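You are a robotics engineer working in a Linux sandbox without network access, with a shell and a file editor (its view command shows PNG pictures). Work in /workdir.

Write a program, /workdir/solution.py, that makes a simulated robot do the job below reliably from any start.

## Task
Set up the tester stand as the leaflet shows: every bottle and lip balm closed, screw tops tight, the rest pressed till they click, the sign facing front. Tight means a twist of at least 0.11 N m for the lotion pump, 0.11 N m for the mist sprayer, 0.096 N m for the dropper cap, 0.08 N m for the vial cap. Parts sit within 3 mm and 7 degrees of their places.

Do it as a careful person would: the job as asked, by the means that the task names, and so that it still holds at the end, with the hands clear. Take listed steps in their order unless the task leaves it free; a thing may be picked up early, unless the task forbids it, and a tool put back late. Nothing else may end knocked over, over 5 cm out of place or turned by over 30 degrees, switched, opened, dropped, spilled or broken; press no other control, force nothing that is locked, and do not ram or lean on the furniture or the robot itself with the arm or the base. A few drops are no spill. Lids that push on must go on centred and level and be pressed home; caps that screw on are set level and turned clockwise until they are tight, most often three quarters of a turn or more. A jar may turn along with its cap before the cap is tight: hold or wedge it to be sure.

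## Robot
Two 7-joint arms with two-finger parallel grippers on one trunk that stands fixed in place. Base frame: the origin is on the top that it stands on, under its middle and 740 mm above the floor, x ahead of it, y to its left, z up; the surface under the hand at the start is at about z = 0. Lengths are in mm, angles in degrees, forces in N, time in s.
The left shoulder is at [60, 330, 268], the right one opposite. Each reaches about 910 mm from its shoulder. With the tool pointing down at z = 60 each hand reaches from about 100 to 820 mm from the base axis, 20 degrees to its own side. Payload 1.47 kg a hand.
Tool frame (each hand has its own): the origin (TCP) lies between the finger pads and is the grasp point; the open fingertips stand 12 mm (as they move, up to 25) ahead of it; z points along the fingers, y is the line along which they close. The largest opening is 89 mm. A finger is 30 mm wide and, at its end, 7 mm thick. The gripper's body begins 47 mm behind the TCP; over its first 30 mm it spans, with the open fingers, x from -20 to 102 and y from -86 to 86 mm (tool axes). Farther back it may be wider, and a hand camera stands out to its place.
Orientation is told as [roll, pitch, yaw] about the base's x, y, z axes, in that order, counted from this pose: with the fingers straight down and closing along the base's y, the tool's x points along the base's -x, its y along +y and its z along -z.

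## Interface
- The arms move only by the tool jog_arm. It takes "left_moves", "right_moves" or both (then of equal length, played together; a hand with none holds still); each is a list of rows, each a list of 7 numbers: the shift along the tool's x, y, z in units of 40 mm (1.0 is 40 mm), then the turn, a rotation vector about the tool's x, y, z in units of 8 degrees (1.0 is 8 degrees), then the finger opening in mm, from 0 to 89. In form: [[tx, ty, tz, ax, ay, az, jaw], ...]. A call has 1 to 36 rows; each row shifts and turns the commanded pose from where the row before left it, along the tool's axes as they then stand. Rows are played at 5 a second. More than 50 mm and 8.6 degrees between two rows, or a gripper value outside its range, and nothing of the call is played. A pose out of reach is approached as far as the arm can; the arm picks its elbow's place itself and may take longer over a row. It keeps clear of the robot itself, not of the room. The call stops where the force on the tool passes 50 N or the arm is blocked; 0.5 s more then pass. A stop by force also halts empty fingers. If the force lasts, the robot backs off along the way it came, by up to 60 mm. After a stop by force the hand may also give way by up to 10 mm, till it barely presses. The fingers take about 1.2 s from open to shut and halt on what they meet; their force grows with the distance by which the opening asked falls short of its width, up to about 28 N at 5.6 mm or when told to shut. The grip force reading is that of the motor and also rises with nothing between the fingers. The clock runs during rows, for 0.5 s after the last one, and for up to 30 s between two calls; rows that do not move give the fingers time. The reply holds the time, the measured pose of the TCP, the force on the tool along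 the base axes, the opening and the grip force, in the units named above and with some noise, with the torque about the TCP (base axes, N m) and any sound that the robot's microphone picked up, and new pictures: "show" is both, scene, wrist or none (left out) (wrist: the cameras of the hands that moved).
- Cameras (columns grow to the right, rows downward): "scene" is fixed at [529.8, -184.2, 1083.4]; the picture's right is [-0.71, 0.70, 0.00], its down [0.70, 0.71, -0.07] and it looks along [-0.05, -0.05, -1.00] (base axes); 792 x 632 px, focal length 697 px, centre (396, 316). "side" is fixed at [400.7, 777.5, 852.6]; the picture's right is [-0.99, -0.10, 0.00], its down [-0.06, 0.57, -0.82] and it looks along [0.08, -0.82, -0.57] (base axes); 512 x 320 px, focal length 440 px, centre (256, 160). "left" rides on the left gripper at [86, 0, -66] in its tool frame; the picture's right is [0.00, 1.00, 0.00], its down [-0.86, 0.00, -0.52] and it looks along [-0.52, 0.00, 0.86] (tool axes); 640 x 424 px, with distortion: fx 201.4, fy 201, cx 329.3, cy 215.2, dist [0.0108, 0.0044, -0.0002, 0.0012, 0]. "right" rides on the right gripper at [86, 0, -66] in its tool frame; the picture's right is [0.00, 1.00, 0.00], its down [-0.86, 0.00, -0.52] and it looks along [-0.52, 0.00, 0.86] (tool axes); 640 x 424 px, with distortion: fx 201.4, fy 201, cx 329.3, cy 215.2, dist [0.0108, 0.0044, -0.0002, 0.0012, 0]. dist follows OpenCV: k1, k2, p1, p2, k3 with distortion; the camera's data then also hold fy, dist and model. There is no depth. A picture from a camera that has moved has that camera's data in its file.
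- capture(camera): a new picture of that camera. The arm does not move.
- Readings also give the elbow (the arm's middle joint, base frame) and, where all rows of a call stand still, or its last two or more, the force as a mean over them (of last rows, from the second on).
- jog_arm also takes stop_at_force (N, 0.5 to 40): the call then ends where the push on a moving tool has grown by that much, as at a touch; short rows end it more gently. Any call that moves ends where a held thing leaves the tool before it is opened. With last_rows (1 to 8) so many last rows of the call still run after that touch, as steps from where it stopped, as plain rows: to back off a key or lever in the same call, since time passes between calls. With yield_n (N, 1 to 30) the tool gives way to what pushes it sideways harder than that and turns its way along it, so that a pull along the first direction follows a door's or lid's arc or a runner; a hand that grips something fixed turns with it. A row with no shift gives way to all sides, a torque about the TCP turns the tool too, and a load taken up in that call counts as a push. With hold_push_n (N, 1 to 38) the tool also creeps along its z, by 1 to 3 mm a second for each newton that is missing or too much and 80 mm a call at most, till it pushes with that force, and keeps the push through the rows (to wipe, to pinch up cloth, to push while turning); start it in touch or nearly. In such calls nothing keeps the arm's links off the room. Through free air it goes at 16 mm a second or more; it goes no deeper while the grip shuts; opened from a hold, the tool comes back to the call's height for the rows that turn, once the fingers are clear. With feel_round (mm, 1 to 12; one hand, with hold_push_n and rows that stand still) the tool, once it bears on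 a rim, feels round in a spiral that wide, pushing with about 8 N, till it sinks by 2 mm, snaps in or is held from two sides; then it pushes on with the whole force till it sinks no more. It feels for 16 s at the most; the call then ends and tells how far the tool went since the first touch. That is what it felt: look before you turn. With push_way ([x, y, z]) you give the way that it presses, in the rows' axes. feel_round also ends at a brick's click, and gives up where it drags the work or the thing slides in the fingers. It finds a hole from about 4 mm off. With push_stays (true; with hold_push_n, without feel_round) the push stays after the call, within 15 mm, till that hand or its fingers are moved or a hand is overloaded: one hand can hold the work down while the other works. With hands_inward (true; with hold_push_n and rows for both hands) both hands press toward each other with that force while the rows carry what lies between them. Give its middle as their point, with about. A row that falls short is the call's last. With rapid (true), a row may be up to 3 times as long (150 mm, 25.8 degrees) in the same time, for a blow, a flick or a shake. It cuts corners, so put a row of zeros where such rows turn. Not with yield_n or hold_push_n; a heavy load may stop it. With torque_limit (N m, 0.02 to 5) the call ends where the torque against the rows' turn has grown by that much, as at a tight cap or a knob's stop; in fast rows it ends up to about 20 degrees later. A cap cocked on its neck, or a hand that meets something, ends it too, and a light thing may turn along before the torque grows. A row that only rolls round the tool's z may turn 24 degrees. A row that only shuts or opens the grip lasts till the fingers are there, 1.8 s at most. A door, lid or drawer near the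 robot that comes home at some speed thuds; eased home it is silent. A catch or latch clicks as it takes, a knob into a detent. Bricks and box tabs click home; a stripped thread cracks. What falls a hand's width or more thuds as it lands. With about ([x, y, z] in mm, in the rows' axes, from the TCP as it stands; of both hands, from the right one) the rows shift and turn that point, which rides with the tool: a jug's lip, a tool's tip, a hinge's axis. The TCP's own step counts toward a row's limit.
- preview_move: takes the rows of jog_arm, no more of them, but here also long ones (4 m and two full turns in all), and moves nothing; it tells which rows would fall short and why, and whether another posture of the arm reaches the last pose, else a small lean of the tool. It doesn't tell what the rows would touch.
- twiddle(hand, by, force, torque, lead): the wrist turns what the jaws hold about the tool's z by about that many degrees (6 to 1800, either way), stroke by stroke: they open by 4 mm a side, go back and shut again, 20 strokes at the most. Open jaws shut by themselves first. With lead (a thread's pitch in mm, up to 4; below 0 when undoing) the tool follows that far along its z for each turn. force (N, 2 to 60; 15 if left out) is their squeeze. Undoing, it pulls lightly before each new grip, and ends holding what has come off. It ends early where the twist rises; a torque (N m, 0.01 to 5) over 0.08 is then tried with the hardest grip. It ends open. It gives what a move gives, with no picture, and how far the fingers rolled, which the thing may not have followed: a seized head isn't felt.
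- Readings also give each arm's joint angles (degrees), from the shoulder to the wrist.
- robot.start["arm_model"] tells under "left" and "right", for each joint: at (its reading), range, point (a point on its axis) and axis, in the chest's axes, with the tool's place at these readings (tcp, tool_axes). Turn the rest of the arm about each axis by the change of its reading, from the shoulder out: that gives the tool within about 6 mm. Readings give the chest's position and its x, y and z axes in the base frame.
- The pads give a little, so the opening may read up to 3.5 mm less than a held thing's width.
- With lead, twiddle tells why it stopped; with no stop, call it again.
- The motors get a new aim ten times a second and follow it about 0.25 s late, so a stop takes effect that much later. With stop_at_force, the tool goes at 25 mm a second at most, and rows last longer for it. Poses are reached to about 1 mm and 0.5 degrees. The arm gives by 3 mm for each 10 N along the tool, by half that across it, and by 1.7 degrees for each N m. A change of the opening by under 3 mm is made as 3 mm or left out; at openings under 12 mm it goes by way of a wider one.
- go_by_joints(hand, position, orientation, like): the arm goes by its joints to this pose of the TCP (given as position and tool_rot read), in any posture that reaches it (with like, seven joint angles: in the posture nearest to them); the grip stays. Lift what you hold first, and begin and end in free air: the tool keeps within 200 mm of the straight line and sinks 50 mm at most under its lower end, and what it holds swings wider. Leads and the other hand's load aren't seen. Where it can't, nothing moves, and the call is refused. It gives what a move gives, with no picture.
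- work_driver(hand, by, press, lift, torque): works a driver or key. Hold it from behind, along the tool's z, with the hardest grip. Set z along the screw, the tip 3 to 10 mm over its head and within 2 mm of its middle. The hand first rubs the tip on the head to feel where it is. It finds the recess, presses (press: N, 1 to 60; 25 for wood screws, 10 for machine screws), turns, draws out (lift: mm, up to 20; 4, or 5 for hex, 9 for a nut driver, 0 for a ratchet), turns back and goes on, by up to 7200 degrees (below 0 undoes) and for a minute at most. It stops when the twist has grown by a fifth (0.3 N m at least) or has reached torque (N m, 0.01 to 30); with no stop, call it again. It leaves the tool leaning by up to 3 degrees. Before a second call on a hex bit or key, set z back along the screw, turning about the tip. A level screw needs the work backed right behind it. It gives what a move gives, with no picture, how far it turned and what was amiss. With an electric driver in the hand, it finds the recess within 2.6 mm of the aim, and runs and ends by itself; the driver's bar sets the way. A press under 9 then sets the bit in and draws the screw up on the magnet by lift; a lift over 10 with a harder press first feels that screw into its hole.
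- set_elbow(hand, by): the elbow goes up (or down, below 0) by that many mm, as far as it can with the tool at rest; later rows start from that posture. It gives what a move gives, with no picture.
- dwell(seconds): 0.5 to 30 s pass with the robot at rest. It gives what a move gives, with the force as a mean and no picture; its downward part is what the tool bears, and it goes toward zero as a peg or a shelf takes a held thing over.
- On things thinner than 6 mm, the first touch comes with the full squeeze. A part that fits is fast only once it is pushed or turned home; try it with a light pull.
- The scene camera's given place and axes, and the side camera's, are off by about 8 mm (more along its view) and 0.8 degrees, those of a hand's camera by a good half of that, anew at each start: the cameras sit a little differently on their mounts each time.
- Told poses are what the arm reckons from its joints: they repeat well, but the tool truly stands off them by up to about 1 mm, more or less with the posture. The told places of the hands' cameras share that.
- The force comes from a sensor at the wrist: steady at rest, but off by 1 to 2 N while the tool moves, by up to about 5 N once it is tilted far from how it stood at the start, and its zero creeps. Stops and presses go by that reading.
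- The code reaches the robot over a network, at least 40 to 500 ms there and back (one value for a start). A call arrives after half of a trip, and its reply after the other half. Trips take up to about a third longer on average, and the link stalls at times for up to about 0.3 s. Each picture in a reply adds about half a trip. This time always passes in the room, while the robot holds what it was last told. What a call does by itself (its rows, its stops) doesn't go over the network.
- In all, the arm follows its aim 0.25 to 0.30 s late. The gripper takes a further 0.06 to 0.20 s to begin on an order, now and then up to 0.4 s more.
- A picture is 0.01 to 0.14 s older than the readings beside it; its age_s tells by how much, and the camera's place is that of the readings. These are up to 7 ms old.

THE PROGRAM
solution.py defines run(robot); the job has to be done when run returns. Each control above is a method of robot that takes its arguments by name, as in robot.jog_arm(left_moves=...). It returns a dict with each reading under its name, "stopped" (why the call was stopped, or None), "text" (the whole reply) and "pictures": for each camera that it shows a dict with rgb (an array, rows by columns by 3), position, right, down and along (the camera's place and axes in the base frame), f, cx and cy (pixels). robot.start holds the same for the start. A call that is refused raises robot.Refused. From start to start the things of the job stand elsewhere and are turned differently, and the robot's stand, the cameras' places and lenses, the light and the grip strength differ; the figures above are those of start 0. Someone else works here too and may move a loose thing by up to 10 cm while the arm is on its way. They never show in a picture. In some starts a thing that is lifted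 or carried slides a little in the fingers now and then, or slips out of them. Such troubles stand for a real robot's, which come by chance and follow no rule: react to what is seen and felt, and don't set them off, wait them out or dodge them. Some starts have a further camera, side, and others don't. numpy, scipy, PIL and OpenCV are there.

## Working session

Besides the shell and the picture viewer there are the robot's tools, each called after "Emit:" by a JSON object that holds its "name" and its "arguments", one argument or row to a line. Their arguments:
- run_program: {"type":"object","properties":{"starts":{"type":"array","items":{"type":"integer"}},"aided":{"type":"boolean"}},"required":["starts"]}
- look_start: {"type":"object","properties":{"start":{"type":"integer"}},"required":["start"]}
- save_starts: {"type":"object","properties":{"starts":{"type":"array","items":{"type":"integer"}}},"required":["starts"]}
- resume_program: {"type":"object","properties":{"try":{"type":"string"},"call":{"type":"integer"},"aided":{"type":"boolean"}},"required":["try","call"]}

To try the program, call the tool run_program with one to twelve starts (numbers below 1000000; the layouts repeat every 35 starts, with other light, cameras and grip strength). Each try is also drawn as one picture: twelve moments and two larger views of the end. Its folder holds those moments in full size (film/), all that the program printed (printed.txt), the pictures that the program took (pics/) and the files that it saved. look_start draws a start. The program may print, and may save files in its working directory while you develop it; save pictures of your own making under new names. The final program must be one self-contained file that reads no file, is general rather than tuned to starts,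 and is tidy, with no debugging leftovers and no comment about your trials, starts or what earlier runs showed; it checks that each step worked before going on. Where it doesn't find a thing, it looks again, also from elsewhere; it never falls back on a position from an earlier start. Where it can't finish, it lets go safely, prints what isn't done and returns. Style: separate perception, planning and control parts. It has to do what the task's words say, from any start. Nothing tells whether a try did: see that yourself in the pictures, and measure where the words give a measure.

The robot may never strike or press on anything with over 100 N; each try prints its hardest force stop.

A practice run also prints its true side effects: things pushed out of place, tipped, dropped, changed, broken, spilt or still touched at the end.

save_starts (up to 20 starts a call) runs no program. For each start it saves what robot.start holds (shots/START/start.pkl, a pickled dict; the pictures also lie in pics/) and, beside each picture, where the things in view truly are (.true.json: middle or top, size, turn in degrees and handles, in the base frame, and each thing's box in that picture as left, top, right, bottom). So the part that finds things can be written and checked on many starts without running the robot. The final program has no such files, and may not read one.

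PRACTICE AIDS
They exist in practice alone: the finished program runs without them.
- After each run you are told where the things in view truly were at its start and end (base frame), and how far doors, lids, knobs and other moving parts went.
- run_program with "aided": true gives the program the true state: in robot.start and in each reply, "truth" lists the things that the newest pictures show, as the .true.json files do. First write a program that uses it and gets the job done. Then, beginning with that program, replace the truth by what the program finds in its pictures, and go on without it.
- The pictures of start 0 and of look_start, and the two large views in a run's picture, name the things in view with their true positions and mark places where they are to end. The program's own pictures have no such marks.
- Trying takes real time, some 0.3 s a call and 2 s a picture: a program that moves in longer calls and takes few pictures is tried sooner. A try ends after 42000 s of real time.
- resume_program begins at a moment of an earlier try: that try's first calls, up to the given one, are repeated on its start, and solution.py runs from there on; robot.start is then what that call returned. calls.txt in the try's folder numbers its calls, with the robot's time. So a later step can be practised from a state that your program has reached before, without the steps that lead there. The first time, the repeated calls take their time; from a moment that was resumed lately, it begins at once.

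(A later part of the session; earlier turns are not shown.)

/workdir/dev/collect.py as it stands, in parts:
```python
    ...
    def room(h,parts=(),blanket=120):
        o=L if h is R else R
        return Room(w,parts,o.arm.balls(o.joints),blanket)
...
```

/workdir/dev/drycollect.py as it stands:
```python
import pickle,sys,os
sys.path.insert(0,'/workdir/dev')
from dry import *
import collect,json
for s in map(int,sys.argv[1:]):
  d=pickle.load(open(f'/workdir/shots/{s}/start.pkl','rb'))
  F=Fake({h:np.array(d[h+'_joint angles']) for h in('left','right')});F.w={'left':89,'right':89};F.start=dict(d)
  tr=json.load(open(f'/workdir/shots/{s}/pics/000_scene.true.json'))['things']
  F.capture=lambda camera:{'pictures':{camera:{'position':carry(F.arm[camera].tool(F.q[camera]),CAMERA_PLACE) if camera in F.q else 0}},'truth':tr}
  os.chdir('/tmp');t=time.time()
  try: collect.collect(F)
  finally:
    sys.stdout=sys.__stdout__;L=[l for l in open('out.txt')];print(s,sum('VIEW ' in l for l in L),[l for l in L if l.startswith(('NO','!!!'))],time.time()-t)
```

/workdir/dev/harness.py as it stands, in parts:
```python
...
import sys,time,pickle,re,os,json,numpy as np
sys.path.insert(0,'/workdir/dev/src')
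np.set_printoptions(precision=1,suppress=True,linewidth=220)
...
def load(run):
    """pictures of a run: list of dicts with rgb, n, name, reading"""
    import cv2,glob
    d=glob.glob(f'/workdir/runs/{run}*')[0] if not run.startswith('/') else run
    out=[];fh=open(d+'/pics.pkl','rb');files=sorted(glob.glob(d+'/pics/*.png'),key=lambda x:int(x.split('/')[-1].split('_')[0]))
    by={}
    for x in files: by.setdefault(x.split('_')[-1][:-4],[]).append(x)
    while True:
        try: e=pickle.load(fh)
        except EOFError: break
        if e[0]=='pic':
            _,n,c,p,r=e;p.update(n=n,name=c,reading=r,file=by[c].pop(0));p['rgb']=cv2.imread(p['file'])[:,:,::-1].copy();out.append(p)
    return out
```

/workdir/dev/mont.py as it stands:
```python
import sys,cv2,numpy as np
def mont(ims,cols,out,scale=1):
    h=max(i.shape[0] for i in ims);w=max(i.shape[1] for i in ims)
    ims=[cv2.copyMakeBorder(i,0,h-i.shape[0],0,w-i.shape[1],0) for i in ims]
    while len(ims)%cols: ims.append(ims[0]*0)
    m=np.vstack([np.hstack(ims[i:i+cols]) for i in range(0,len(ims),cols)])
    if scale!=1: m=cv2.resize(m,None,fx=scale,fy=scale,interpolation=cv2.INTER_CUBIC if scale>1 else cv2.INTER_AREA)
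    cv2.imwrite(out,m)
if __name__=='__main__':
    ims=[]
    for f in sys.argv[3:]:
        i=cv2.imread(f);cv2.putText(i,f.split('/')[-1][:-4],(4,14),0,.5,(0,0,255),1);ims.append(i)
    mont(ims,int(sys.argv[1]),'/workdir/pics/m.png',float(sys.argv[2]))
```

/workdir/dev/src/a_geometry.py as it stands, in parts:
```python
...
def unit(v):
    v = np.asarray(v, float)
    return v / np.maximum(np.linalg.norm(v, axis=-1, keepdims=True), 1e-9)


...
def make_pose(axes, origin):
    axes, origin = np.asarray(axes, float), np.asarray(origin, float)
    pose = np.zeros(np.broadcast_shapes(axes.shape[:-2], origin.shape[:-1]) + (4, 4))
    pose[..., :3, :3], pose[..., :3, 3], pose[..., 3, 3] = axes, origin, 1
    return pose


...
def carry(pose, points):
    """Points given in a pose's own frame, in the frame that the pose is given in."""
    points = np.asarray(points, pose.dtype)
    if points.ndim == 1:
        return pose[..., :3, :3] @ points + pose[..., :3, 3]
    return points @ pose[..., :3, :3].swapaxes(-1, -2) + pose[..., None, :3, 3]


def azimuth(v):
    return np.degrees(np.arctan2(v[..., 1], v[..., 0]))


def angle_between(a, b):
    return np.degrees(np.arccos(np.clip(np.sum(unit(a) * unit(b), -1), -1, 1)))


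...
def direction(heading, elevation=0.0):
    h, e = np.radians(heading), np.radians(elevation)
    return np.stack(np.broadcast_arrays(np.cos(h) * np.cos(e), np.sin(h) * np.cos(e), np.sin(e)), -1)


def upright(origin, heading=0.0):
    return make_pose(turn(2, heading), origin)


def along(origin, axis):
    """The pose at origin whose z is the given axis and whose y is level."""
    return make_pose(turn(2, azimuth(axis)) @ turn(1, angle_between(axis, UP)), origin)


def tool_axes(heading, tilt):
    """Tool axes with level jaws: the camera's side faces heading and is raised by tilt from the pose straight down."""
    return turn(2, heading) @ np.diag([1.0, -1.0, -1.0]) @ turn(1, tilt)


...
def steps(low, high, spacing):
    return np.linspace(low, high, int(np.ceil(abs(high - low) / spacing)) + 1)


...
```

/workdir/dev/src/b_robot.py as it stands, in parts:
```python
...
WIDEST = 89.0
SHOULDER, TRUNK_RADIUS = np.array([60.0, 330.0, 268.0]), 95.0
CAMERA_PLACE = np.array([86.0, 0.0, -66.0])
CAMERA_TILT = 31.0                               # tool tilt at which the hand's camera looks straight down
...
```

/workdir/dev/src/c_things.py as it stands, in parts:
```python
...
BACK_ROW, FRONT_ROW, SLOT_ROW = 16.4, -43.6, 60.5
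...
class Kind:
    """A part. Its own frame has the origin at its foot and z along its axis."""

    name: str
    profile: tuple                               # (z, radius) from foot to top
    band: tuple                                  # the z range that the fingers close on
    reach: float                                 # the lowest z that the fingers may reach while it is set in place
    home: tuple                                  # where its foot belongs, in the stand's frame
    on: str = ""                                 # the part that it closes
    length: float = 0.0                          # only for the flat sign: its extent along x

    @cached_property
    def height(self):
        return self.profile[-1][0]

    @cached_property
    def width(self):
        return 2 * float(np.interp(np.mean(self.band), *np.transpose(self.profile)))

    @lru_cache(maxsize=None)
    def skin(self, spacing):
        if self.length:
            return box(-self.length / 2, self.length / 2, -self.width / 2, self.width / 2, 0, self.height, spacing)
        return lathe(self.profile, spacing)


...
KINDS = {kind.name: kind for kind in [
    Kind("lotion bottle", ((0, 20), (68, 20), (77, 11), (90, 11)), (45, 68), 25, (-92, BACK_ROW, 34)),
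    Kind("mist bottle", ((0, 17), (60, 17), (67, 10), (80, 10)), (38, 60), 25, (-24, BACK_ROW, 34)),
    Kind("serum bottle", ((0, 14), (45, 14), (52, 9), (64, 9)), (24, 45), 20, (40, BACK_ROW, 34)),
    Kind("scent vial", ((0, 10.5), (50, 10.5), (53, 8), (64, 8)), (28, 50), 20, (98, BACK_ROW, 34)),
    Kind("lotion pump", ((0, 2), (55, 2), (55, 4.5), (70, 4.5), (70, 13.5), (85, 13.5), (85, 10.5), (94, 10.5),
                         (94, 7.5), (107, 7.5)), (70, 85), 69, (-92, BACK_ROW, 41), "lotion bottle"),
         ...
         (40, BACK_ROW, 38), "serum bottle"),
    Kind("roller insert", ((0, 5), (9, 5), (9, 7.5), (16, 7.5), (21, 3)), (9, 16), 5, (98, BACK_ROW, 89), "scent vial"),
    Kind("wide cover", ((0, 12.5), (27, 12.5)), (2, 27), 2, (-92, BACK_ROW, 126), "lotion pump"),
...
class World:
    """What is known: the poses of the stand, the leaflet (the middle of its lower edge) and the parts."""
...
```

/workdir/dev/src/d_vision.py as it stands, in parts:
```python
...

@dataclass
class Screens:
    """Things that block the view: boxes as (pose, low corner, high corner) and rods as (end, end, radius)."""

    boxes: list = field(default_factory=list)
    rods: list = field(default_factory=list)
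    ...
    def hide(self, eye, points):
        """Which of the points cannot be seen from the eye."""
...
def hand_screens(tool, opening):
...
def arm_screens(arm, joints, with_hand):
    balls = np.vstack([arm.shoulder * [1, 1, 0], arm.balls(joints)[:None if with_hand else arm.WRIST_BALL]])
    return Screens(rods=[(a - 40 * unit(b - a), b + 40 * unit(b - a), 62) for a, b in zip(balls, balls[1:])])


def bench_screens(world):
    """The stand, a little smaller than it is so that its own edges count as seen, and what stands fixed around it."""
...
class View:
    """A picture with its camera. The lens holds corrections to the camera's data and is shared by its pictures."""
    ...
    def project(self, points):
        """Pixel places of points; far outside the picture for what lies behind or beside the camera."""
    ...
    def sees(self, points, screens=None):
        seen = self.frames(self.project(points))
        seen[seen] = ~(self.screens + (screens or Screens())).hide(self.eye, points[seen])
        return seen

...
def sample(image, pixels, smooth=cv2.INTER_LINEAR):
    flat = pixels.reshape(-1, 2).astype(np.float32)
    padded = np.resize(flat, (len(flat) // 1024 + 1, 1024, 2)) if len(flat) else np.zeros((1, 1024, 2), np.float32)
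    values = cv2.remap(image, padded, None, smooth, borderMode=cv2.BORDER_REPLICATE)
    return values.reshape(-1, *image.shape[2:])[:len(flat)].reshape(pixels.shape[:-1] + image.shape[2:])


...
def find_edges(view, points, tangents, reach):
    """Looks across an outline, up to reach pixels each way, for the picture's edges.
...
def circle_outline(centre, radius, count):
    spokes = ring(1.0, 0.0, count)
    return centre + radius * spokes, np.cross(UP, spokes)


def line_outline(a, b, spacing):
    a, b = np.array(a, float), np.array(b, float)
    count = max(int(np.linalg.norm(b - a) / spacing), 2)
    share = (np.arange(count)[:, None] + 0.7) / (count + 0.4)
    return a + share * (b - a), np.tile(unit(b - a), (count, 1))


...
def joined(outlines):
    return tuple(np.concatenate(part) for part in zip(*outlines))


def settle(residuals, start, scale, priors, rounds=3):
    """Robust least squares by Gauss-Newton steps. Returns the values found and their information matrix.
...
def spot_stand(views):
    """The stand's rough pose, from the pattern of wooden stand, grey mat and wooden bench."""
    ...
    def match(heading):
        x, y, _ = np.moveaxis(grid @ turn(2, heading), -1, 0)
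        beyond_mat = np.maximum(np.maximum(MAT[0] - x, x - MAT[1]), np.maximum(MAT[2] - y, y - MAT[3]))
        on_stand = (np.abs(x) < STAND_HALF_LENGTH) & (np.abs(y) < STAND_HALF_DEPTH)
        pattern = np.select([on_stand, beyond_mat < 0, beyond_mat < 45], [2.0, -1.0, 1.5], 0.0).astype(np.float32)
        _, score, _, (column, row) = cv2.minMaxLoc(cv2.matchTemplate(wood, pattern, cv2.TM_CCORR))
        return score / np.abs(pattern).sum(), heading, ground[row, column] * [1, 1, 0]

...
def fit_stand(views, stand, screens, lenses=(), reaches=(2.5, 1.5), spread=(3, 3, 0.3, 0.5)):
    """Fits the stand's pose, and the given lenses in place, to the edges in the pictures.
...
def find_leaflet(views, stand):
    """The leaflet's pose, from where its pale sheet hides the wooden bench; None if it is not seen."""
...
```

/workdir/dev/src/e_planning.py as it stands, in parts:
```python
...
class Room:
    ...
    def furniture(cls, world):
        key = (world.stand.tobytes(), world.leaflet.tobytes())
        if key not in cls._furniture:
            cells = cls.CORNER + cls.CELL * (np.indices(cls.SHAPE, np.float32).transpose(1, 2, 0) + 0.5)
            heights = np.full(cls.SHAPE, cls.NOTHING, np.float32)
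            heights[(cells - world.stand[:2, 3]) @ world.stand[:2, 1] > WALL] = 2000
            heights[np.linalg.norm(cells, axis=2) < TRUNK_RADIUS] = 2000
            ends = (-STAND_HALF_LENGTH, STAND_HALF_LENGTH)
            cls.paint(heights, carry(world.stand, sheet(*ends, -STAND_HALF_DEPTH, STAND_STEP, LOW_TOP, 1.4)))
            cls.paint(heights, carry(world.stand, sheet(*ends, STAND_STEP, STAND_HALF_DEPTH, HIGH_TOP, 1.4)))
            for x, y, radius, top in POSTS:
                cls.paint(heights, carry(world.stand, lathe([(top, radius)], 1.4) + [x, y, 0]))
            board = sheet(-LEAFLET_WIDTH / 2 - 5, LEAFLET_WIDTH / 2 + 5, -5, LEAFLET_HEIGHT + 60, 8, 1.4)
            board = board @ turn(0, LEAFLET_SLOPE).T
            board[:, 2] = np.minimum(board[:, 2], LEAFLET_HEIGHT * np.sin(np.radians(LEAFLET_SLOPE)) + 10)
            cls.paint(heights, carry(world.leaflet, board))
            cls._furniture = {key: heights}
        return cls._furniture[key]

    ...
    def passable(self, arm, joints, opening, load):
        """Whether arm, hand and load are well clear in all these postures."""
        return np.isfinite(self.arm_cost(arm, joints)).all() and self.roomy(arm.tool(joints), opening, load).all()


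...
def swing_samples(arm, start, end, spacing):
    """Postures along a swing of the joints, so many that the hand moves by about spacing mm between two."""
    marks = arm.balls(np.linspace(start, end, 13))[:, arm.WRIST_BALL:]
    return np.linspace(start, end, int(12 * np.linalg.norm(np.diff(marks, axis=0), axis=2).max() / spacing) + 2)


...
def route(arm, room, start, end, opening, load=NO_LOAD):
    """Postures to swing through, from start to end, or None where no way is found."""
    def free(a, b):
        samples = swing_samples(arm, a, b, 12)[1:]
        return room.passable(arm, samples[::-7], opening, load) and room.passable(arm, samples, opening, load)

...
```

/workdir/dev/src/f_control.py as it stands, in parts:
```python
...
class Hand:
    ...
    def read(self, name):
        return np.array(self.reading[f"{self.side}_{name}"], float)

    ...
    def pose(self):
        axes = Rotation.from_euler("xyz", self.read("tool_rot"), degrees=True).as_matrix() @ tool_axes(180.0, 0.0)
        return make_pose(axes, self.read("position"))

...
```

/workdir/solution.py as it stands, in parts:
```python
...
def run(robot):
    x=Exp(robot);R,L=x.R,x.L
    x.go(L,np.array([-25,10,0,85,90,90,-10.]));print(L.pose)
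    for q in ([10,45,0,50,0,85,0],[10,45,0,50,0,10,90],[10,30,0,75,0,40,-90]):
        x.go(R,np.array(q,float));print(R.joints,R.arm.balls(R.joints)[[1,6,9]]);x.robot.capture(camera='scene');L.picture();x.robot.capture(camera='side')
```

```bash
cd /workdir/dev; python - <<'E'
p='src/e_planning.py';s=open(p).read()
s=s.replace('''            heights[np.linalg.norm(cells, axis=2) < TRUNK_RADIUS] = 2000
''','''            for radius, top in TRUNK:
                heights[np.linalg.norm(cells, axis=2) < radius] = top
''')
s=s.replace('''    def free(a, b):
        samples = swing_samples(arm, a, b, 12)[1:]
        return room''','''    cramped = not room.passable(arm, start[None], opening, load)

    def free(a, b):
        samples = swing_samples(arm, a, b, 12)
        samples = samples[min(4 if cramped and a is start else 1, len(samples) - 1):]
        return room''')
open(p,'w').write(s)
p='src/b_robot.py';s=open(p).read()
s=s.replace("SHOULDER, TRUNK_RADIUS = np.array([60.0, 330.0, 268.0]), 95.0\n","SHOULDER = np.array([60.0, 330.0, 268.0])\nTRUNK = ((95.0, 200.0), (50.0, 2000.0))           # radius and top of its foot and of its pole\n")
open(p,'w').write(s)
E
python drycollect.py 2 12 20 28 30; python - <<'E'
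import sys;sys.path.insert(0,'/workdir/dev')
from harness import *
from d_vision import *
from mont import mont
P=load('020_start0');out=open('/workdir/runs/020_start0/out.txt').read().split('\n');o=[];cur=None
import ast
for l in out:
    if l.startswith('PART'): cur=ast.literal_eval(l[l.index('{'):])
    m=re.match(r'#(\d+) pic',l)
    if m and cur:
        p=[p for p in P if p['n']==int(m[1])][0];c=View(p).project(np.array(cur['centre']));S=150 if cur['size'][2]>60 else 75
        i=cv2.resize(cv2.getRectSubPix(p['rgb'][:,:,::-1].copy(),(S,S),tuple(map(float,c))),(300,300),interpolation=cv2.INTER_CUBIC);cv2.putText(i,m[1]+cur['name'],(3,14),0,.5,(0,0,255));o.append(i)
mont(o,5,'/workdir/pics/m.png')
E
```

```text
2 24 [] 3.96757173538208
12 24 ['NO VIEW right [-381.2  122.6    8. ]\n'] 4.081063508987427
20 24 [] 3.678049325942993
28 22 [] 4.426852226257324
30 24 [] 4.070226192474365
```

View /workdir/pics/m.png

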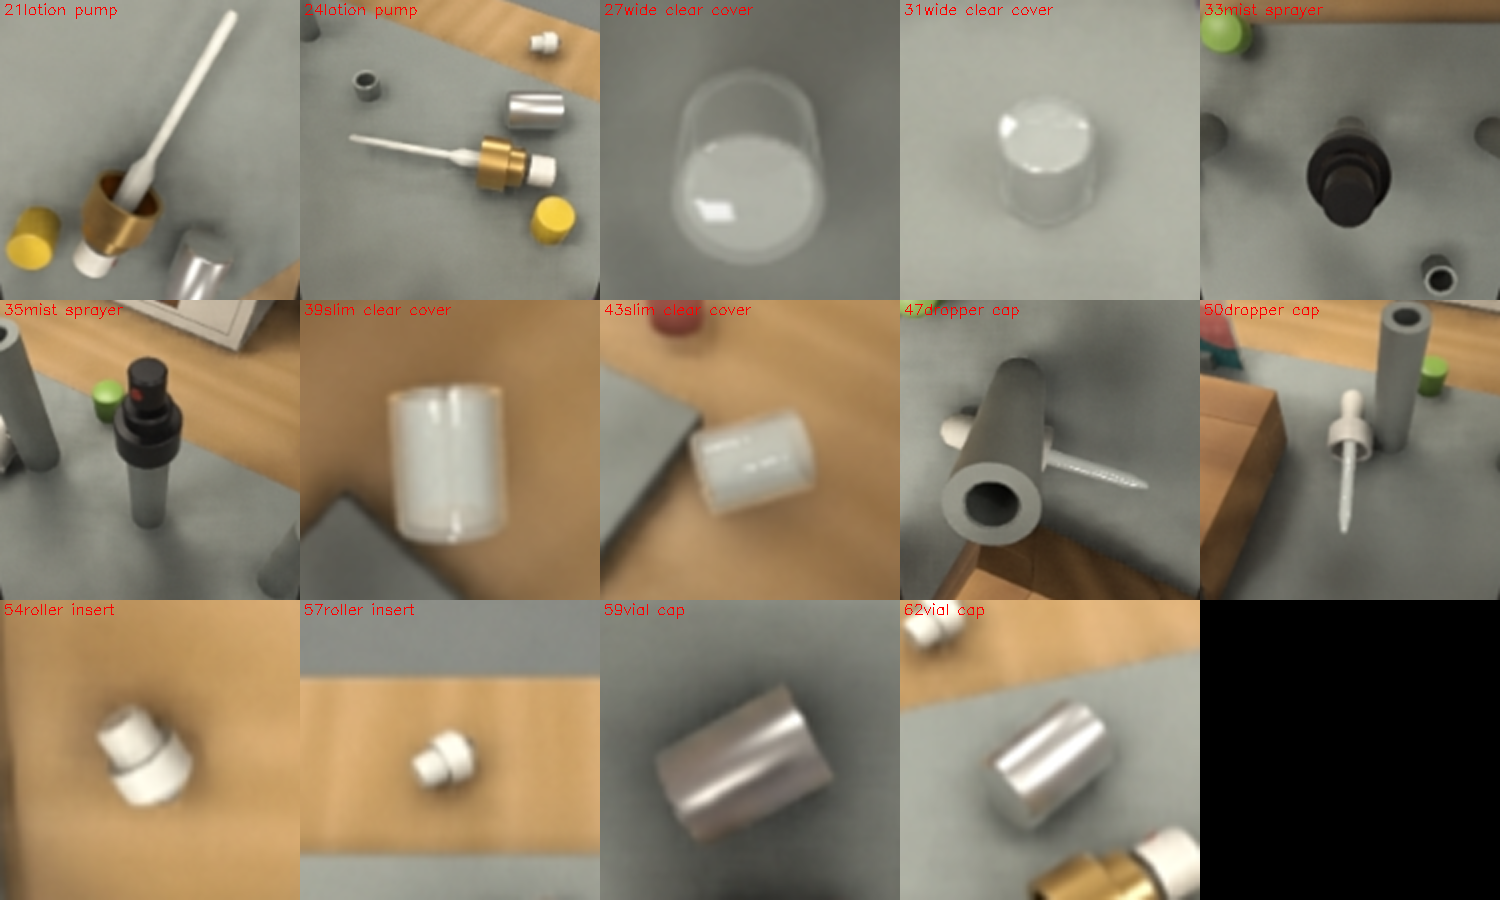

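```bash
cd /workdir/dev; cat > ds.py <<'E'
"""Development only: datasets with calibration."""
from harness import *
from d_vision import *
from mont import mont
import ast
arms={h:Arm(h) for h in('left','right')}
NAMES={'header sign':'sign','wide clear cover':'wide cover','slim clear cover':'slim cover'}
def mkview(p,lens):
    r=p['reading'];sc=Screens();name=p['name']
    for h,a in arms.items():
        q=np.array(r[h+'_joint angles']);sc+=arm_screens(a,q,h!=name)
        if h==name: sc+=hand_screens(make_pose(Rotation.from_euler("xyz",r[h+'_tool_rot'],degrees=True).as_matrix()@tool_axes(180.,0.),r[h+'_position']),r[h+'_grip_width'])
    v=View(p,lens[name],sc);v.n=p['n'];v.name=name;v.reading=r;return v
class DS:
    def __init__(s,run,verbose=False):
        P=load(run);s.lens={c:np.zeros(10) for c in('left','right','scene','side')};s.all=[mkview(p,s.lens) for p in P];s.run=run
        s.first=[v for v in s.all if v.n==0];n=[v.n for v in s.all if v.name=='scene' and v.n>0][0]
        s.survey=[v for v in s.all if 0<v.n<=n];s.close=[v for v in s.all if v.n>n]
        s.truth=json.load(open(f"/workdir/shots/{int(run.split('start')[1])%35}/pics/000_scene.true.json"))['things']
        for v in s.all:
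            for t in v.reading.get('truth',[]):
                if all(np.linalg.norm(np.array(t['centre'])-u['centre'])>8 for u in s.truth): s.truth.append(t)
        for t in s.truth: t['name']=NAMES.get(t['name'],t['name'])
        f=f'/tmp/cal_{run}.pkl'
        if os.path.exists(f):
            st,lf,L=pickle.load(open(f,'rb'))
            for c in L: s.lens[c][:]=L[c]
        else:
            t=time.time();hv=[v for v in s.survey if v.name!='scene'];st=spot_stand(hv)
            st,share=fit_stand(hv,st,Screens(),[s.lens['left'],s.lens['right']],reaches=(10,7,5,3,2,1.5),spread=(15,15,.3,2))
            lf=find_leaflet(hv,st)
            print(run,'stand',st[:3,3].round(2).tolist(),azimuth(st[:3,0]).round(2),'share',round(share,2),f'{time.time()-t:.1f}s','leaf',(np.linalg.inv(st)@lf)[:2,3],azimuth((np.linalg.inv(st)@lf)[:3,0]).round(1));print('   L',s.lens['left'],'R',s.lens['right'])
            pickle.dump((st,lf,s.lens),open(f,'wb'))
        s.world=World(st,lf);s.inv=np.linalg.inv(st)
    def S(s,*u): return carry(s.world.stand,np.array(u,float))
    def view(s,n): return [v for v in s.all if v.n==n][0]
def draw(v,pts,scale=1,centre=None,size=None,col=(0,0,255),im=None):
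    c=np.array(v.rgb.shape[1::-1])/2-.5 if centre is None else v.project(centre);size=v.rgb.shape[1::-1] if size is None else (size,size)
    if im is None: im=cv2.resize(cv2.getRectSubPix(v.rgb[:,:,::-1].copy(),size,tuple(map(float,c))),None,fx=scale,fy=scale,interpolation=cv2.INTER_CUBIC)
    for u in ((v.project(pts) if pts.shape[-1]==3 else pts)-c+np.array(size)/2)*scale-.5:
        if 0<=u[0]<im.shape[1]-1 and 0<=u[1]<im.shape[0]-1: im[int(u[1]):int(u[1])+2,int(u[0]):int(u[0])+2]=col
    return im
if __name__=='__main__':
    for r in sys.argv[1:]: D=DS(r)
E
rm -f /tmp/cal_*; python ds.py 020_start0 020_start2 020_start12 020_start20 020_start21
```

```text
020_start0 stand [515.28, -332.73, -0.02] 135.15 share 0.69 3.2s leaf [ 34. 236.] -2.3
   L [ 2.4  1.7 -3.   0.1 -0.1 -0.4 -0.1 -0.5 -1.2  0.1] R [ 1.7 -3.8 -6.3 -0.1 -0.4  0.1 -0.1 -0.1 -0.6  0. ]
020_start2 stand [516.5, -330.61, 0.01] 135.03 share 0.66 2.7s leaf [-26. 268.] 15.0
   L [ 2.  -0.2  3.1  0.2  0.  -0.5  0.1 -0.3  0.5 -0.1] R [ 1.3  0.5 -0.4 -0.2  0.2  0.2 -0.4 -0.4 -0.1 -0. ]
020_start12 stand [516.04, -332.24, -0.01] 135.05 share 0.84 2.8s leaf [ 18. 188.] 0.7
   L [ 3.8  1.7 -3.9 -0.3  0.1 -0.1 -0.4 -1.1 -0.3 -0. ] R [ 0.4  1.8  0.1 -0.2  0.   0.1 -0.8 -0.5  0.1  0. ]
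020_start20 stand [516.5, -330.61, 0.01] 135.03 share 0.66 2.8s leaf [-26. 268.] 15.0
   L [ 2.  -0.2  3.1  0.2  0.  -0.5  0.1 -0.3  0.5 -0.1] R [ 1.3  0.5 -0.4 -0.2  0.2  0.2 -0.4 -0.4 -0.1 -0. ]
020_start21 stand [514.97, -333.36, -0.01] 134.88 share 0.68 3.1s leaf [-18. 212.] -0.8
   L [ 1.2  2.7 -0.5 -0.2  0.2 -0.8 -0.  -0.  -0.6  0. ] R [-3.1  5.5 -4.4  0.1 -0.1 -0.4 -0.6  0.2  0.3  0. ]
```

```bash
cd /workdir/dev; sed -i "s#d=glob.glob(f'/workdir/runs/{run}\*')\[0\]#d=sorted(glob.glob(f'/workdir/runs/{run}*'))[0]#" harness.py; rm /tmp/cal_*; cat > /tmp/t.py <<'E'
import sys;sys.path.insert(0,'/workdir/dev')
from ds import *
for r in (0,2,12,20,21):
    D=DS(f'020_start{r}');hv=[v for v in D.all if v.name in('left','right')]
    print('   headings',[(v.name[0],int(azimuth(v.told[:3,0]))) for v in D.survey if v.name!='scene'])
    st,share=fit_stand(hv,D.world.stand,Screens(),[D.lens['left'],D.lens['right']],reaches=(3,2,1.5),spread=(15,15,.3,2))
    print('  ALL',st[:3,3].round(2).tolist(),azimuth(st[:3,0]).round(2),round(share,2),'L',D.lens['left'],'R',D.lens['right'])
    pickle.dump((st,D.world.leaflet,D.lens),open(f'/tmp/cal_{D.run}.pkl','wb'))
E
python /tmp/t.py
```

```text
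020_start0 stand [515.28, -332.73, -0.02] 135.15 share 0.69 3.2s leaf [ 34. 236.] -2.3
   L [ 2.4  1.7 -3.   0.1 -0.1 -0.4 -0.1 -0.5 -1.2  0.1] R [ 1.7 -3.8 -6.3 -0.1 -0.4  0.1 -0.1 -0.1 -0.6  0. ]
   headings [('l', 150), ('l', 90), ('l', 60), ('r', -164), ('r', -164), ('r', 165), ('r', 119), ('r', 165)]
  ALL [515.94, -333.04, -0.37] 135.01 0.75 L [ 2.1  0.9 -2.9 -0.3 -0.1 -0.3 -0.2  0.4 -0.8 -0.1] R [ 1.  -3.6 -7.  -0.2 -0.2  0.1 -0.3  0.3 -0.3 -0. ]
020_start2 stand [516.38, -330.77, -0.02] 134.98 share 0.85 3.0s leaf [  4. 246.] 7.5
   L [ 4.2  1.3 -3.8  0.2  0.4  0.3 -0.2 -1.   0.6  0.1] R [ 4.2  3.1 -3.2  0.7 -0.  -0.2 -0.2 -2.2  0.   0. ]
   headings [('l', 120), ('l', 60), ('l', 60), ('r', -150), ('r', -164), ('r', 165), ('r', 135), ('r', 165)]
  ALL [516.6, -330.85, -0.22] 135.02 0.7 L [ 3.8 -0.7 -3.5  0.2  0.4  0.2 -0.2 -1.1 -0.9  0. ] R [ 5.   3.4 -4.   0.6 -0.1 -0.2  0.2 -1.3  0.4  0. ]
020_start12 stand [516.04, -332.24, -0.01] 135.05 share 0.84 2.9s leaf [ 18. 188.] 0.7
   L [ 3.8  1.7 -3.9 -0.3  0.1 -0.1 -0.4 -1.1 -0.3 -0. ] R [ 0.4  1.8  0.1 -0.2  0.   0.1 -0.8 -0.5  0.1  0. ]
   headings [('l', 150), ('l', 105), ('l', 105), ('r', -150), ('r', 165), ('r', 119), ('r', 134), ('r', 164)]
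  ALL [516.03, -332.45, -0.28] 135.07 0.82 L [ 3.2  1.  -3.9 -0.3  0.1 -0.2 -0.2 -1.6 -0.6 -0.1] R [ 0.8  1.7  0.1 -0.1 -0.   0.1 -0.8 -0.1  0.1  0.1]
020_start20 stand [516.5, -330.61, 0.01] 135.03 share 0.66 2.7s leaf [-26. 268.] 15.0
   L [ 2.  -0.2  3.1  0.2  0.  -0.5  0.1 -0.3  0.5 -0.1] R [ 1.3  0.5 -0.4 -0.2  0.2  0.2 -0.4 -0.4 -0.1 -0. ]
   headings [('l', 149), ('l', 90), ('l', 60), ('r', -165), ('r', -164), ('r', 165), ('r', 135), ('r', 165)]
  ALL [516.91, -330.92, 0.1] 135.05 0.64 L [ 1.4 -0.1  3.5  0.4  0.1 -0.4  0.1 -0.2  0.1  0. ] R [ 1.5 -0.3 -1.1 -0.2  0.1  0.2 -0.2 -0.1 -0.8  0.2]
020_start21 stand [514.97, -333.36, -0.01] 134.88 share 0.68 3.0s leaf [-18. 212.] -0.8
   L [ 1.2  2.7 -0.5 -0.2  0.2 -0.8 -0.  -0.  -0.6  0. ] R [-3.1  5.5 -4.4  0.1 -0.1 -0.4 -0.6  0.2  0.3  0. ]
   headings [('l', 119), ('l', 45), ('l', 75), ('r', -165), ('r', -164), ('r', 164), ('r', 134), ('r', 165)]
  ALL [515.74, -333.61, -0.27] 134.9 0.61 L [ 0.8  3.  -0.5 -0.3  0.2 -0.7  0.   0.1 -1.   0.1] R [-3.7  4.8 -4.   0.1 -0.1 -0.5 -0.6  0.4 -0.2  0. ]
```

```bash
cd /workdir/dev; cat > src/d2_parts.py <<'E'
from d_vision import *
# ======================================================================================================================
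# PERCEPTION: the exact pose of a part, from its edges
# ======================================================================================================================


def part_screens(kind, pose, shrink=0.0):
    if kind.length:
        return Screens([(pose, (-kind.length / 2 + shrink, -kind.width / 2 + shrink, shrink),
                         (kind.length / 2 - shrink, kind.width / 2 - shrink, kind.height - shrink))])
    return Screens(rods=[(*carry(pose, [UP * (z0 + shrink), UP * (z1 - shrink)]), min(r0, r1) - shrink)
                         for (z0, r0), (z1, r1) in zip(kind.profile, kind.profile[1:]) if z1 - z0 > 1.5])


def part_outline(kind, pose, eye, spacing):
    """Points and tangents, in the part's frame, on the edges that it shows to a camera at eye."""
    eye = carry(np.linalg.inv(pose), eye)
    if kind.length:
        half, face = kind.length / 2, np.sign(eye[1]) * kind.width / 2
        corners = [(-half, face, 0), (-half, face, kind.height), (half, face, kind.height), (half, face, 0)]
        edges = [line_outline(a, b, 3 * spacing) for a, b in zip(corners, corners[1:])]
        return joined(edges + [line_outline(*np.multiply(corners[1:3], [1, -1, 1]), 3 * spacing)])
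    edges = [circle_outline(UP * z, radius, int(2 * np.pi * radius / spacing) + 4) for z, radius in kind.rims]
    for (z0, r0), (z1, r1) in zip(kind.profile, kind.profile[1:]):
        cosine = (r0 + (r1 - r0) * (eye[2] - z0) / (z1 - z0)) / np.hypot(*eye[:2]) if z1 - z0 > 2 else 1
        if abs(cosine) < 0.98:
            spokes = direction(azimuth(eye) + np.degrees(np.arccos(cosine)) * np.array([-1, 1]))
            edges += [line_outline(spoke * r0 + UP * z0, spoke * r1 + UP * z1, spacing) for spoke in spokes]
    points, tangents = joined(edges)
    shown = ~part_screens(kind, np.eye(4), 0.3).hide(eye, points)
    return points[shown], tangents[shown]


def nudged(kind, pose, change):
    """A part's pose after a shift and a turn (a rotation vector in degrees) about its middle, along its own axes."""
    middle = UP * kind.middle
    axes = cv2.Rodrigues(np.radians(change[3:]))[0]
    return pose @ make_pose(axes, middle + change[:3] - axes @ middle)


@dataclass
class Fit:
    pose: np.ndarray
    share: float                                 # of the edges in view that lie where the pose puts them
    count: int                                   # of edge points in view
    doubt: float                                 # standard error of the part's middle, mm


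def fit_part(views, kind, pose, screens, spread, reaches=(3.0, 2.0, 1.3)):
    """Fits a part's pose to the edges in the pictures. Spread tells how far it may be off, along its own axes."""
    x, information = np.zeros(6), np.diag(1 / np.square(spread))

    def residuals(change):
        moved_to = nudged(kind, pose, change)
        return np.concatenate([np.zeros(0)] + [np.sum((view.project(carry(moved_to, own)) - pixels) * normals, 1)
                                               for view, own, pixels, normals in matches])

    for reach in reaches:
        now, matches, looked = nudged(kind, pose, x), [], 0
        for view in views:
            pixel = np.linalg.norm(view.eye - carry(now, UP * kind.middle)) / view.focal[0]
            points, tangents = part_outline(kind, now, view.eye, 2 * pixel)
            seen = view.sees(carry(now, points), screens)
            pixels, normals, strength = find_edges(view, carry(now, points[seen]), tangents[seen] @ now[:3, :3].T, reach)
            clear = strength > FAINTEST_EDGE
            matches.append((view, points[seen][clear], pixels[clear], normals[clear]))
            looked += seen.sum()
        x, information = settle(residuals, x, 0.4 * reach, lambda change: 2 * change / spread, rounds=2)
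    doubt = 2 * np.sqrt(np.linalg.eigvalsh(np.linalg.inv(information)[:3, :3])[-1])
    return Fit(nudged(kind, pose, x), np.sum(np.abs(residuals(x)) < 0.7) / max(looked, 1), looked, doubt)
E
python - <<'E'
p='/workdir/dev/src/c_things.py';s=open(p).read()
s=s.replace('''    @cached_property
    def width(self):''','''    @cached_property
    def middle(self):
        return float(np.mean(self.band))

    @cached_property
    def rims(self):
        return [(z, r) for z, r in self.profile if r > 3]

    @cached_property
    def width(self):''')
open(p,'w').write(s)
p='/workdir/dev/src/d_vision.py';s=open(p).read()
s=s.replace("\n\n\n@dataclass\nclass Screens","\nFAINTEST_EDGE = 0.2\n\n\n@dataclass\nclass Screens")
open(p,'w').write(s)
E
cat > rect.py <<'E'
from ds import *
from d2_parts import *
def rectify(v,kind,pose,sc=6,pad=6,half=17,model=True,z0=None,z1=None):
    e=carry(np.linalg.inv(pose),v.eye);side=direction(azimuth(e)+90)
    z0=-pad if z0 is None else z0;z1=kind.height+pad if z1 is None else z1
    z,r=np.meshgrid(np.arange(z0,z1,1/sc),np.arange(-half,half,1/sc))
    im=sample(v.rgb[:,:,::-1].copy(),v.project(carry(pose,(z[...,None]*UP+r[...,None]*side).reshape(-1,3))),cv2.INTER_CUBIC).reshape(*z.shape,3).copy()
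    for k in range(int(np.ceil(z0/5))*5,int(z1),5):
        x=int((k-z0)*sc);im[:(8 if k%10 else 14),x]=(0,0,255)
        if k%10==0: cv2.putText(im,str(k),(x+2,20),0,.35,(0,0,255))
    if model:
      for (a,b),(c,d) in zip(kind.profile,kind.profile[1:]): cv2.line(im,(int((a-z0)*sc),int((half+b)*sc)),(int((c-z0)*sc),int((half+d)*sc)),(255,0,0),1)
    cv2.putText(im,f'{v.n} el{90-angle_between(e-UP*kind.middle,UP):.0f} d{np.linalg.norm(e-UP*kind.middle):.0f}',(2,im.shape[0]-3),0,.35,(0,0,255))
    return im
def best_views(D,kind,pose,n,views=None):
    def c(v):
        e=carry(np.linalg.inv(pose),v.eye)-UP*kind.middle;pts=carry(pose,UP*steps(0,kind.height,5)[:,None])
        return np.linalg.norm(e)*(1+abs(90-angle_between(e,UP))/25)+1e3*(1-v.sees(pts,bench_screens(D.world)).mean())
    return sorted(views or [v for v in D.all if v.name in('left','right')],key=c)[:n]
def near_views(D,pt,n):
    V=[v for v in D.all if v.name in('left','right') and v.sees(pt[None])[0]];return sorted(V,key=lambda v:np.linalg.norm(v.eye-pt))[:n]
def from_truth(D,t,name=None):
    k=KINDS[name or t['name']];c=np.array(t['centre']);V=near_views(D,c,5);sc=bench_screens(D.world)
    if t['tilt']==0: return fit_part(V,k,upright(c-UP*k.height/2),sc,np.array([3,3,.5,.3,.3,.1]),(4,3,2,1.3))
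    F=[]
    for az in range(0,360,15):
        a=direction(az,90-t['tilt']);F.append(fit_part(V[:3],k,along(c-a*k.height/2,a),sc,np.array([1,2,2,10,2,.1]),(5,3,1.5)))
    f=max(F,key=lambda f:f.share);return fit_part(V,k,f.pose,sc,np.array([1,2,2,10,3,.1]))
if __name__=='__main__':
    o=[]
    for r in sys.argv[2:]:
        D=DS(f'020_start{r}')
        for t in D.truth:
            if t['name'] in sys.argv[1].split(','):
                k=KINDS[t['name']];f=from_truth(D,t);print(r,t['name'],t['centre'],t['tilt'],carry(f.pose,UP*k.height/2),angle_between(f.pose[:3,2],UP).round(1),round(f.share,2),f.count,round(f.doubt,2))
                o+=[rectify(v,k,f.pose) for v in best_views(D,k,f.pose,1)]
    mont(o,max(1,1500//max(i.shape[1] for i in o)),'/workdir/pics/m.png')
E
python rect.py "lotion pump,dropper cap" 0 2 20 21
```

```text
0 lotion pump [358.0, -106.0, 22.0] 90 [ 357.4 -106.2   21.5] 90.2 0.63 1322 0.09
0 dropper cap [350.0, -261.0, 20.0] 90 [ 350.1 -260.6   19.2] 89.3 0.42 590 0.21
2 lotion pump [299.0, -148.0, 22.0] 90 [ 299.3 -147.2   21.3] 87.0 0.6 1296 0.21
2 dropper cap [352.0, -44.0, 20.0] 90 [351.7 -43.6  20.2] 91.2 0.41 919 0.14
20 lotion pump [97.0, -192.0, 14.0] 90 [  96.6 -192.    13.4] 88.4 0.34 982 0.21
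20 dropper cap [236.0, -284.0, 12.0] 90 [ 236.9 -283.1   12. ] 89.8 0.47 803 0.27
21 lotion pump [284.0, -119.0, 22.0] 90 [ 283.8 -119.6   21.8] 90.3 0.61 944 0.1
21 dropper cap [382.0, -24.0, 20.0] 90 [381.9 -24.9  19.8] 92.4 0.36 885 0.23
```

View /workdir/pics/m.png

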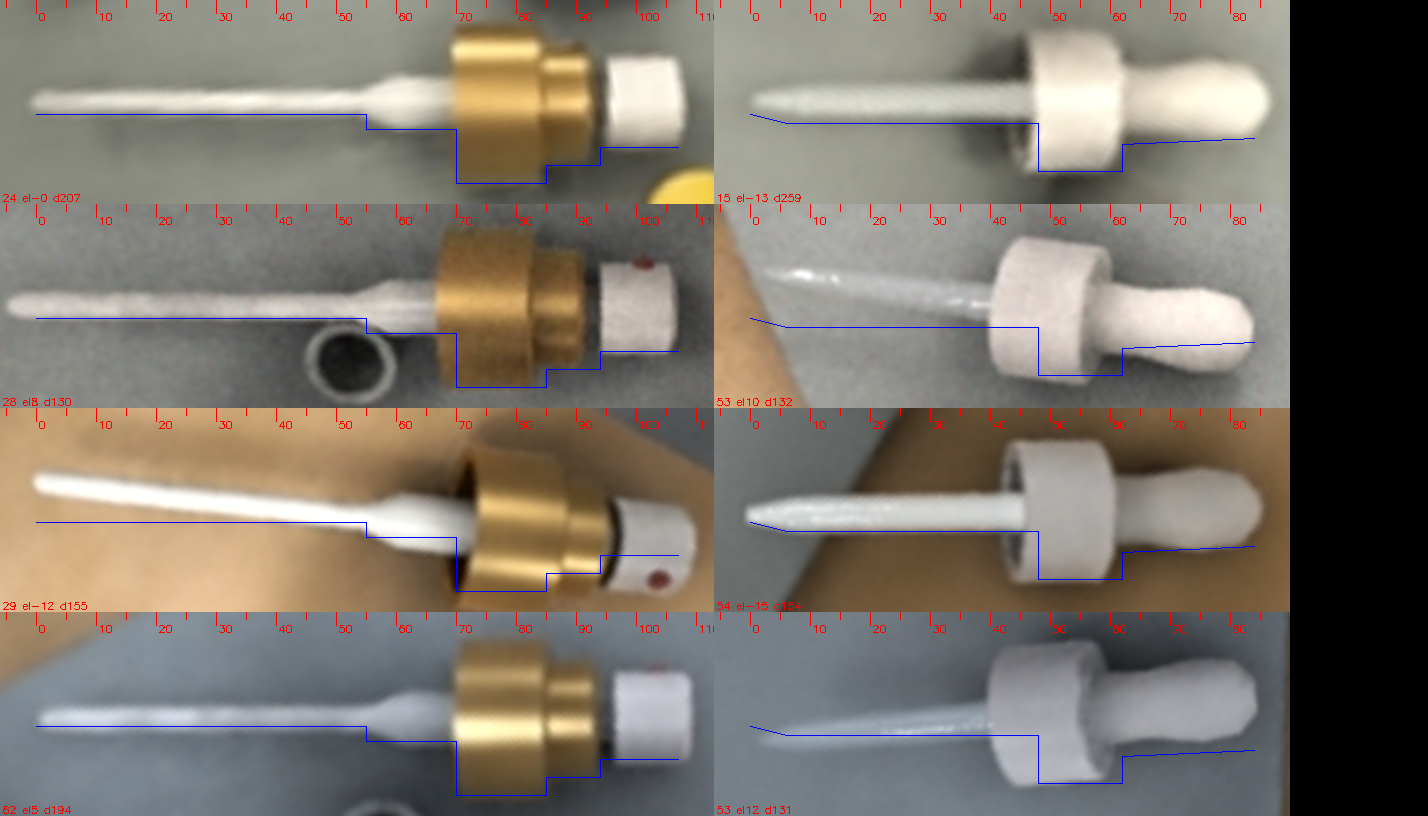

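```bash
cd /workdir/dev; python - <<'E'
p='/workdir/dev/src/c_things.py';s=open(p).read()
a=s.index('    Kind("lotion pump"');b=s.index('    Kind("roller insert"')
s=s[:a]+'''    Kind("lotion pump", ((0, 2), (54, 2), (60, 4.5), (69.5, 4.5), (69.5, 13.5), (84, 13.5), (84, 10.3), (92, 10.3),
                         (92, 3), (94.5, 3), (94.5, 7.5), (107, 7.5)), (70, 84), 69, (-92, BACK_ROW, 41), "lotion bottle"),
    Kind("mist sprayer", ((0, 2), (43, 2), (49, 4), (58.5, 4), (58.5, 12), (73, 12), (73, 9), (82, 9), (82, 3),
                          (84.5, 3), (84.5, 6.5), (97, 6.5)), (59, 73), 55, (-24, BACK_ROW, 43.7), "mist bottle"),
    Kind("dropper cap", ((0, 1.2), (6, 3), (45, 3), (45, 11.5), (59.5, 11.5), (59.5, 5.8), (65, 5.8), (71, 7), (79, 7),
                         (84, 3)), (45, 59.5), 44, (40, BACK_ROW, 38), "serum bottle"),
'''+s[b:]
open(p,'w').write(s)
E
sed -i 's/o+=\[rectify(v,k,f.pose) for v in best_views(D,k,f.pose,1)\]/o+=[rectify(v,k,f.pose) for v in best_views(D,k,f.pose,int(os.environ.get("N",1)))]/' rect.py; N=2 python rect.py "roller insert,vial cap,slim cover" 0 2 20 21 | cut -c1-110
```

```text
0 slim cover [156.0, -156.0, 11.0] 90 [ 155.1 -155.8   10.7] 89.6 0.78 415 0.2
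0 roller insert [279.0, -16.0, 8.0] 90 [278.6 -17.4   7.8] 90.3 0.66 440 0.28
0 vial cap [339.0, -51.0, 19.0] 90 [338.7 -51.8  18.4] 89.2 0.75 462 0.13
2 slim cover [373.0, -186.0, 19.0] 90 [ 372.9 -185.    18.9] 90.2 0.62 462 0.2
2 roller insert [166.0, -149.0, 8.0] 90 [ 165.4 -147.7    8.2] 87.2 0.58 305 0.29
2 vial cap [336.0, 49.0, 11.0] 90 [337.1  49.4  10.9] 91.4 0.55 398 0.21
20 slim cover [306.0, -251.0, 19.0] 90 [ 306.8 -250.2   18.5] 89.7 0.9 461 0.22
20 roller insert [248.0, -77.0, 8.0] 71 [248.9 -75.8   8.4] 68.6 0.54 400 0.2
20 vial cap [346.0, -22.0, 19.0] 90 [346.  -21.   18.7] 89.6 0.67 376 0.18
21 slim cover [182.0, -95.0, 11.0] 90 [181.9 -94.6  10.8] 90.1 0.7 449 0.15
21 roller insert [239.0, -59.0, 8.0] 90 [238.6 -59.2   8. ] 88.7 0.53 418 0.23
21 vial cap [309.0, -12.0, 15.0] 109 [309.4 -12.   13.9] 107.1 0.71 471 0.19
```

View /workdir/pics/m.png

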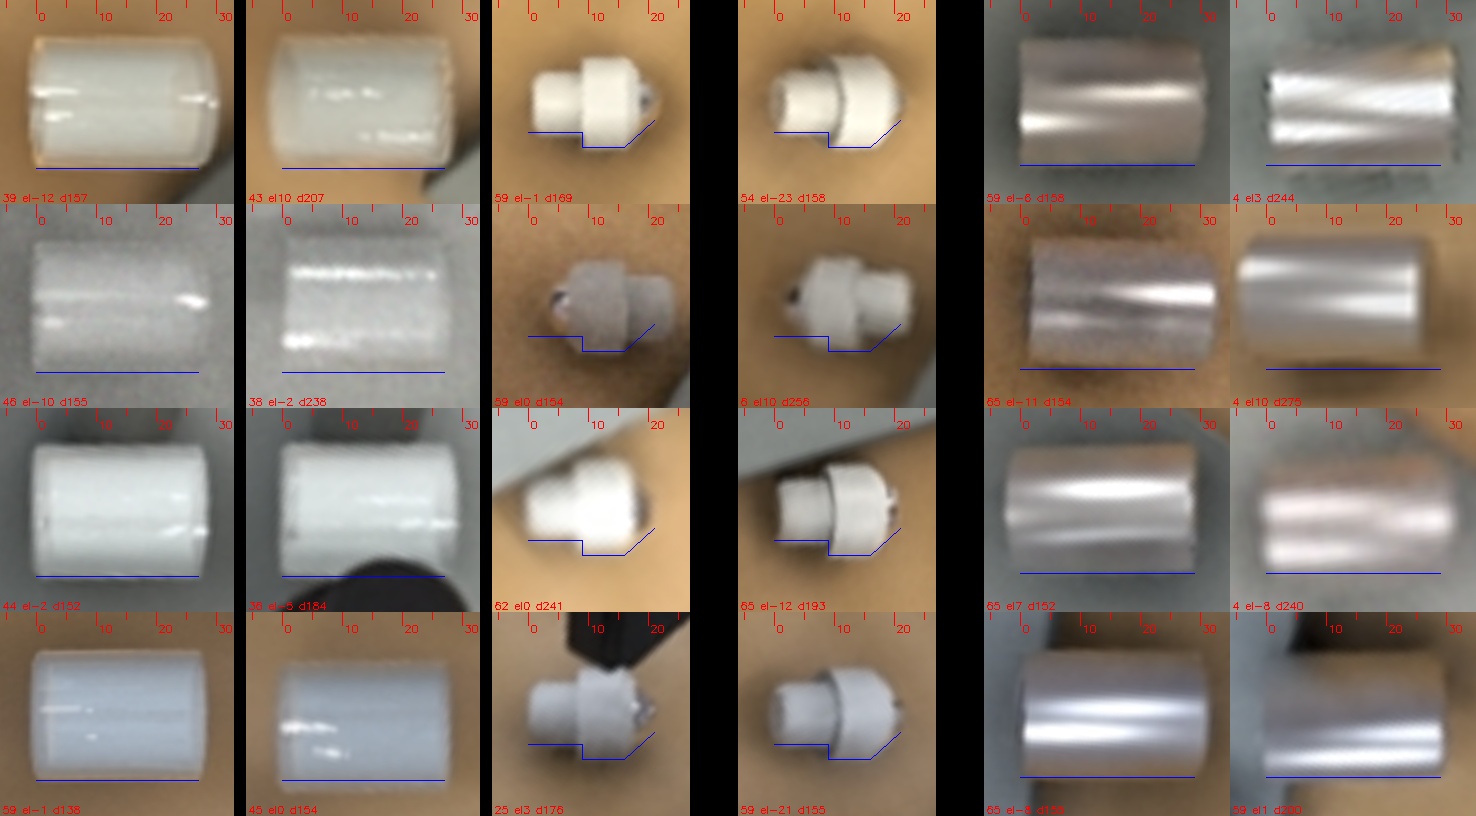

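```bash
cd /workdir/dev; cat > /tmp/t.py <<'E'
import sys;sys.path.insert(0,'/workdir/dev')
from rect import *
o=[]
for name in('slim cover','vial cap'):
 for r in(0,2,12,20,21):
  D=DS(f'020_start{r}')
  for t in D.truth:
    if t['name']!=name:continue
    k=KINDS[name];f=from_truth(D,t);c=carry(f.pose,UP*k.height/2)
    for sgn in(1,-1):
        V=[v for v in D.all if v.name in('left','right') and v.sees(carry(f.pose,np.array([UP*0,UP*k.height])),bench_screens(D.world)).all()]
        el=lambda v:90-angle_between(v.eye-c,f.pose[:3,2]*sgn)
        V=sorted([v for v in V if el(v)>20],key=lambda v:np.linalg.norm(v.eye-c)/np.sin(np.radians(min(el(v),50))))[:1]
        if not V:o.append(np.zeros((150,150,3),np.uint8));continue
        v=V[0];e=unit(v.eye-c);y=unit(np.cross(e,f.pose[:3,2]*sgn));x=np.cross(y,e);a,b=np.meshgrid(np.arange(-25,25,1/3),np.arange(-25,25,1/3))
        i=sample(v.rgb[:,:,::-1].copy(),v.project((c+a[...,None]*x+b[...,None]*y).reshape(-1,3)),cv2.INTER_CUBIC).reshape(150,150,3).astype(np.float32)
        i=np.clip((i-i.mean())*1.7+128,0,255).astype(np.uint8);cv2.putText(i,f'{r}{"+-"[sgn<0]} el{el(v):.0f} d{np.linalg.norm(v.eye-c):.0f}',(2,12),0,.4,(0,0,255));o.append(i)
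mont(o,10,'/workdir/pics/m.png')
E
python /tmp/t.py
```

```text
(no output)
```

View /workdir/pics/m.png

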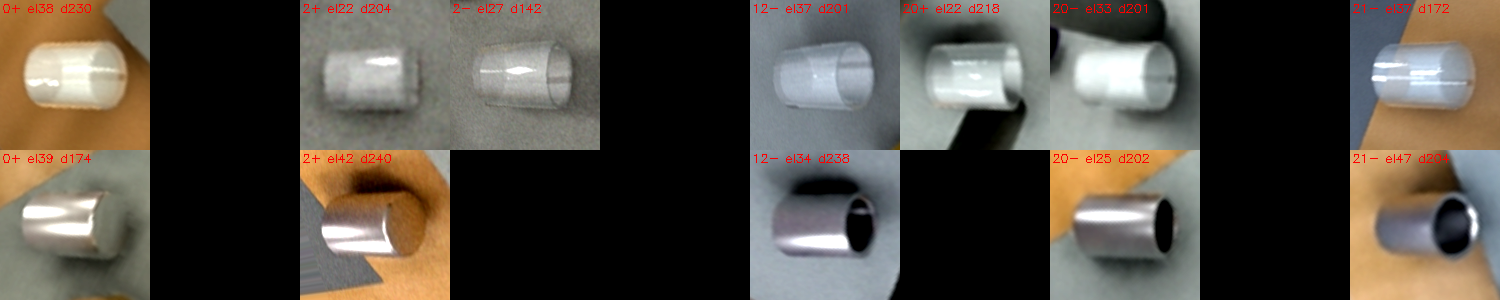

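```bash
cd /workdir/dev; cat > /tmp/t.py <<'E'
import sys;sys.path.insert(0,'/workdir/dev')
from rect import *
o=[]
def crop(v,c,lab):
    S=int(50*v.focal[0]/np.linalg.norm(v.eye-c)/max(.6,unit(c-v.eye)@v.told[:3,2]));i=cv2.resize(cv2.getRectSubPix(v.rgb[:,:,::-1].copy(),(S,S),tuple(map(float,v.project(c)))),(150,150),interpolation=cv2.INTER_CUBIC)
    cv2.putText(i,lab,(2,12),0,.4,(0,0,255));o.append(i)
L={c:np.zeros(10) for c in('left','right','scene','side')}
for p in load('020_start30'):
  for c,n in(([231,-78,14.],'slim180'),([287,-283,22.],'wide')):
    v=mkview(p,L);c=np.array(c)
    if v.sees(c[None])[0]:crop(v,c,f'30 {n} {v.name}{v.n}')
while len(o)%10:o.append(o[0]*0)
for r in(2,12,21):
  D=DS(f'020_start{r}');c=np.array([t for t in D.truth if t['name']=='wide cover'][0]['centre'])
  for v in ([v for v in D.survey if v.sees(c[None],bench_screens(D.world))[0]][:6]+near_views(D,c,10))[:10]:crop(v,c,f'{r} {v.name}{v.n} d{np.linalg.norm(v.eye-c):.0f}')
mont(o,10,'/workdir/pics/m.png')
E
python /tmp/t.py
```

```text
(no output)
```

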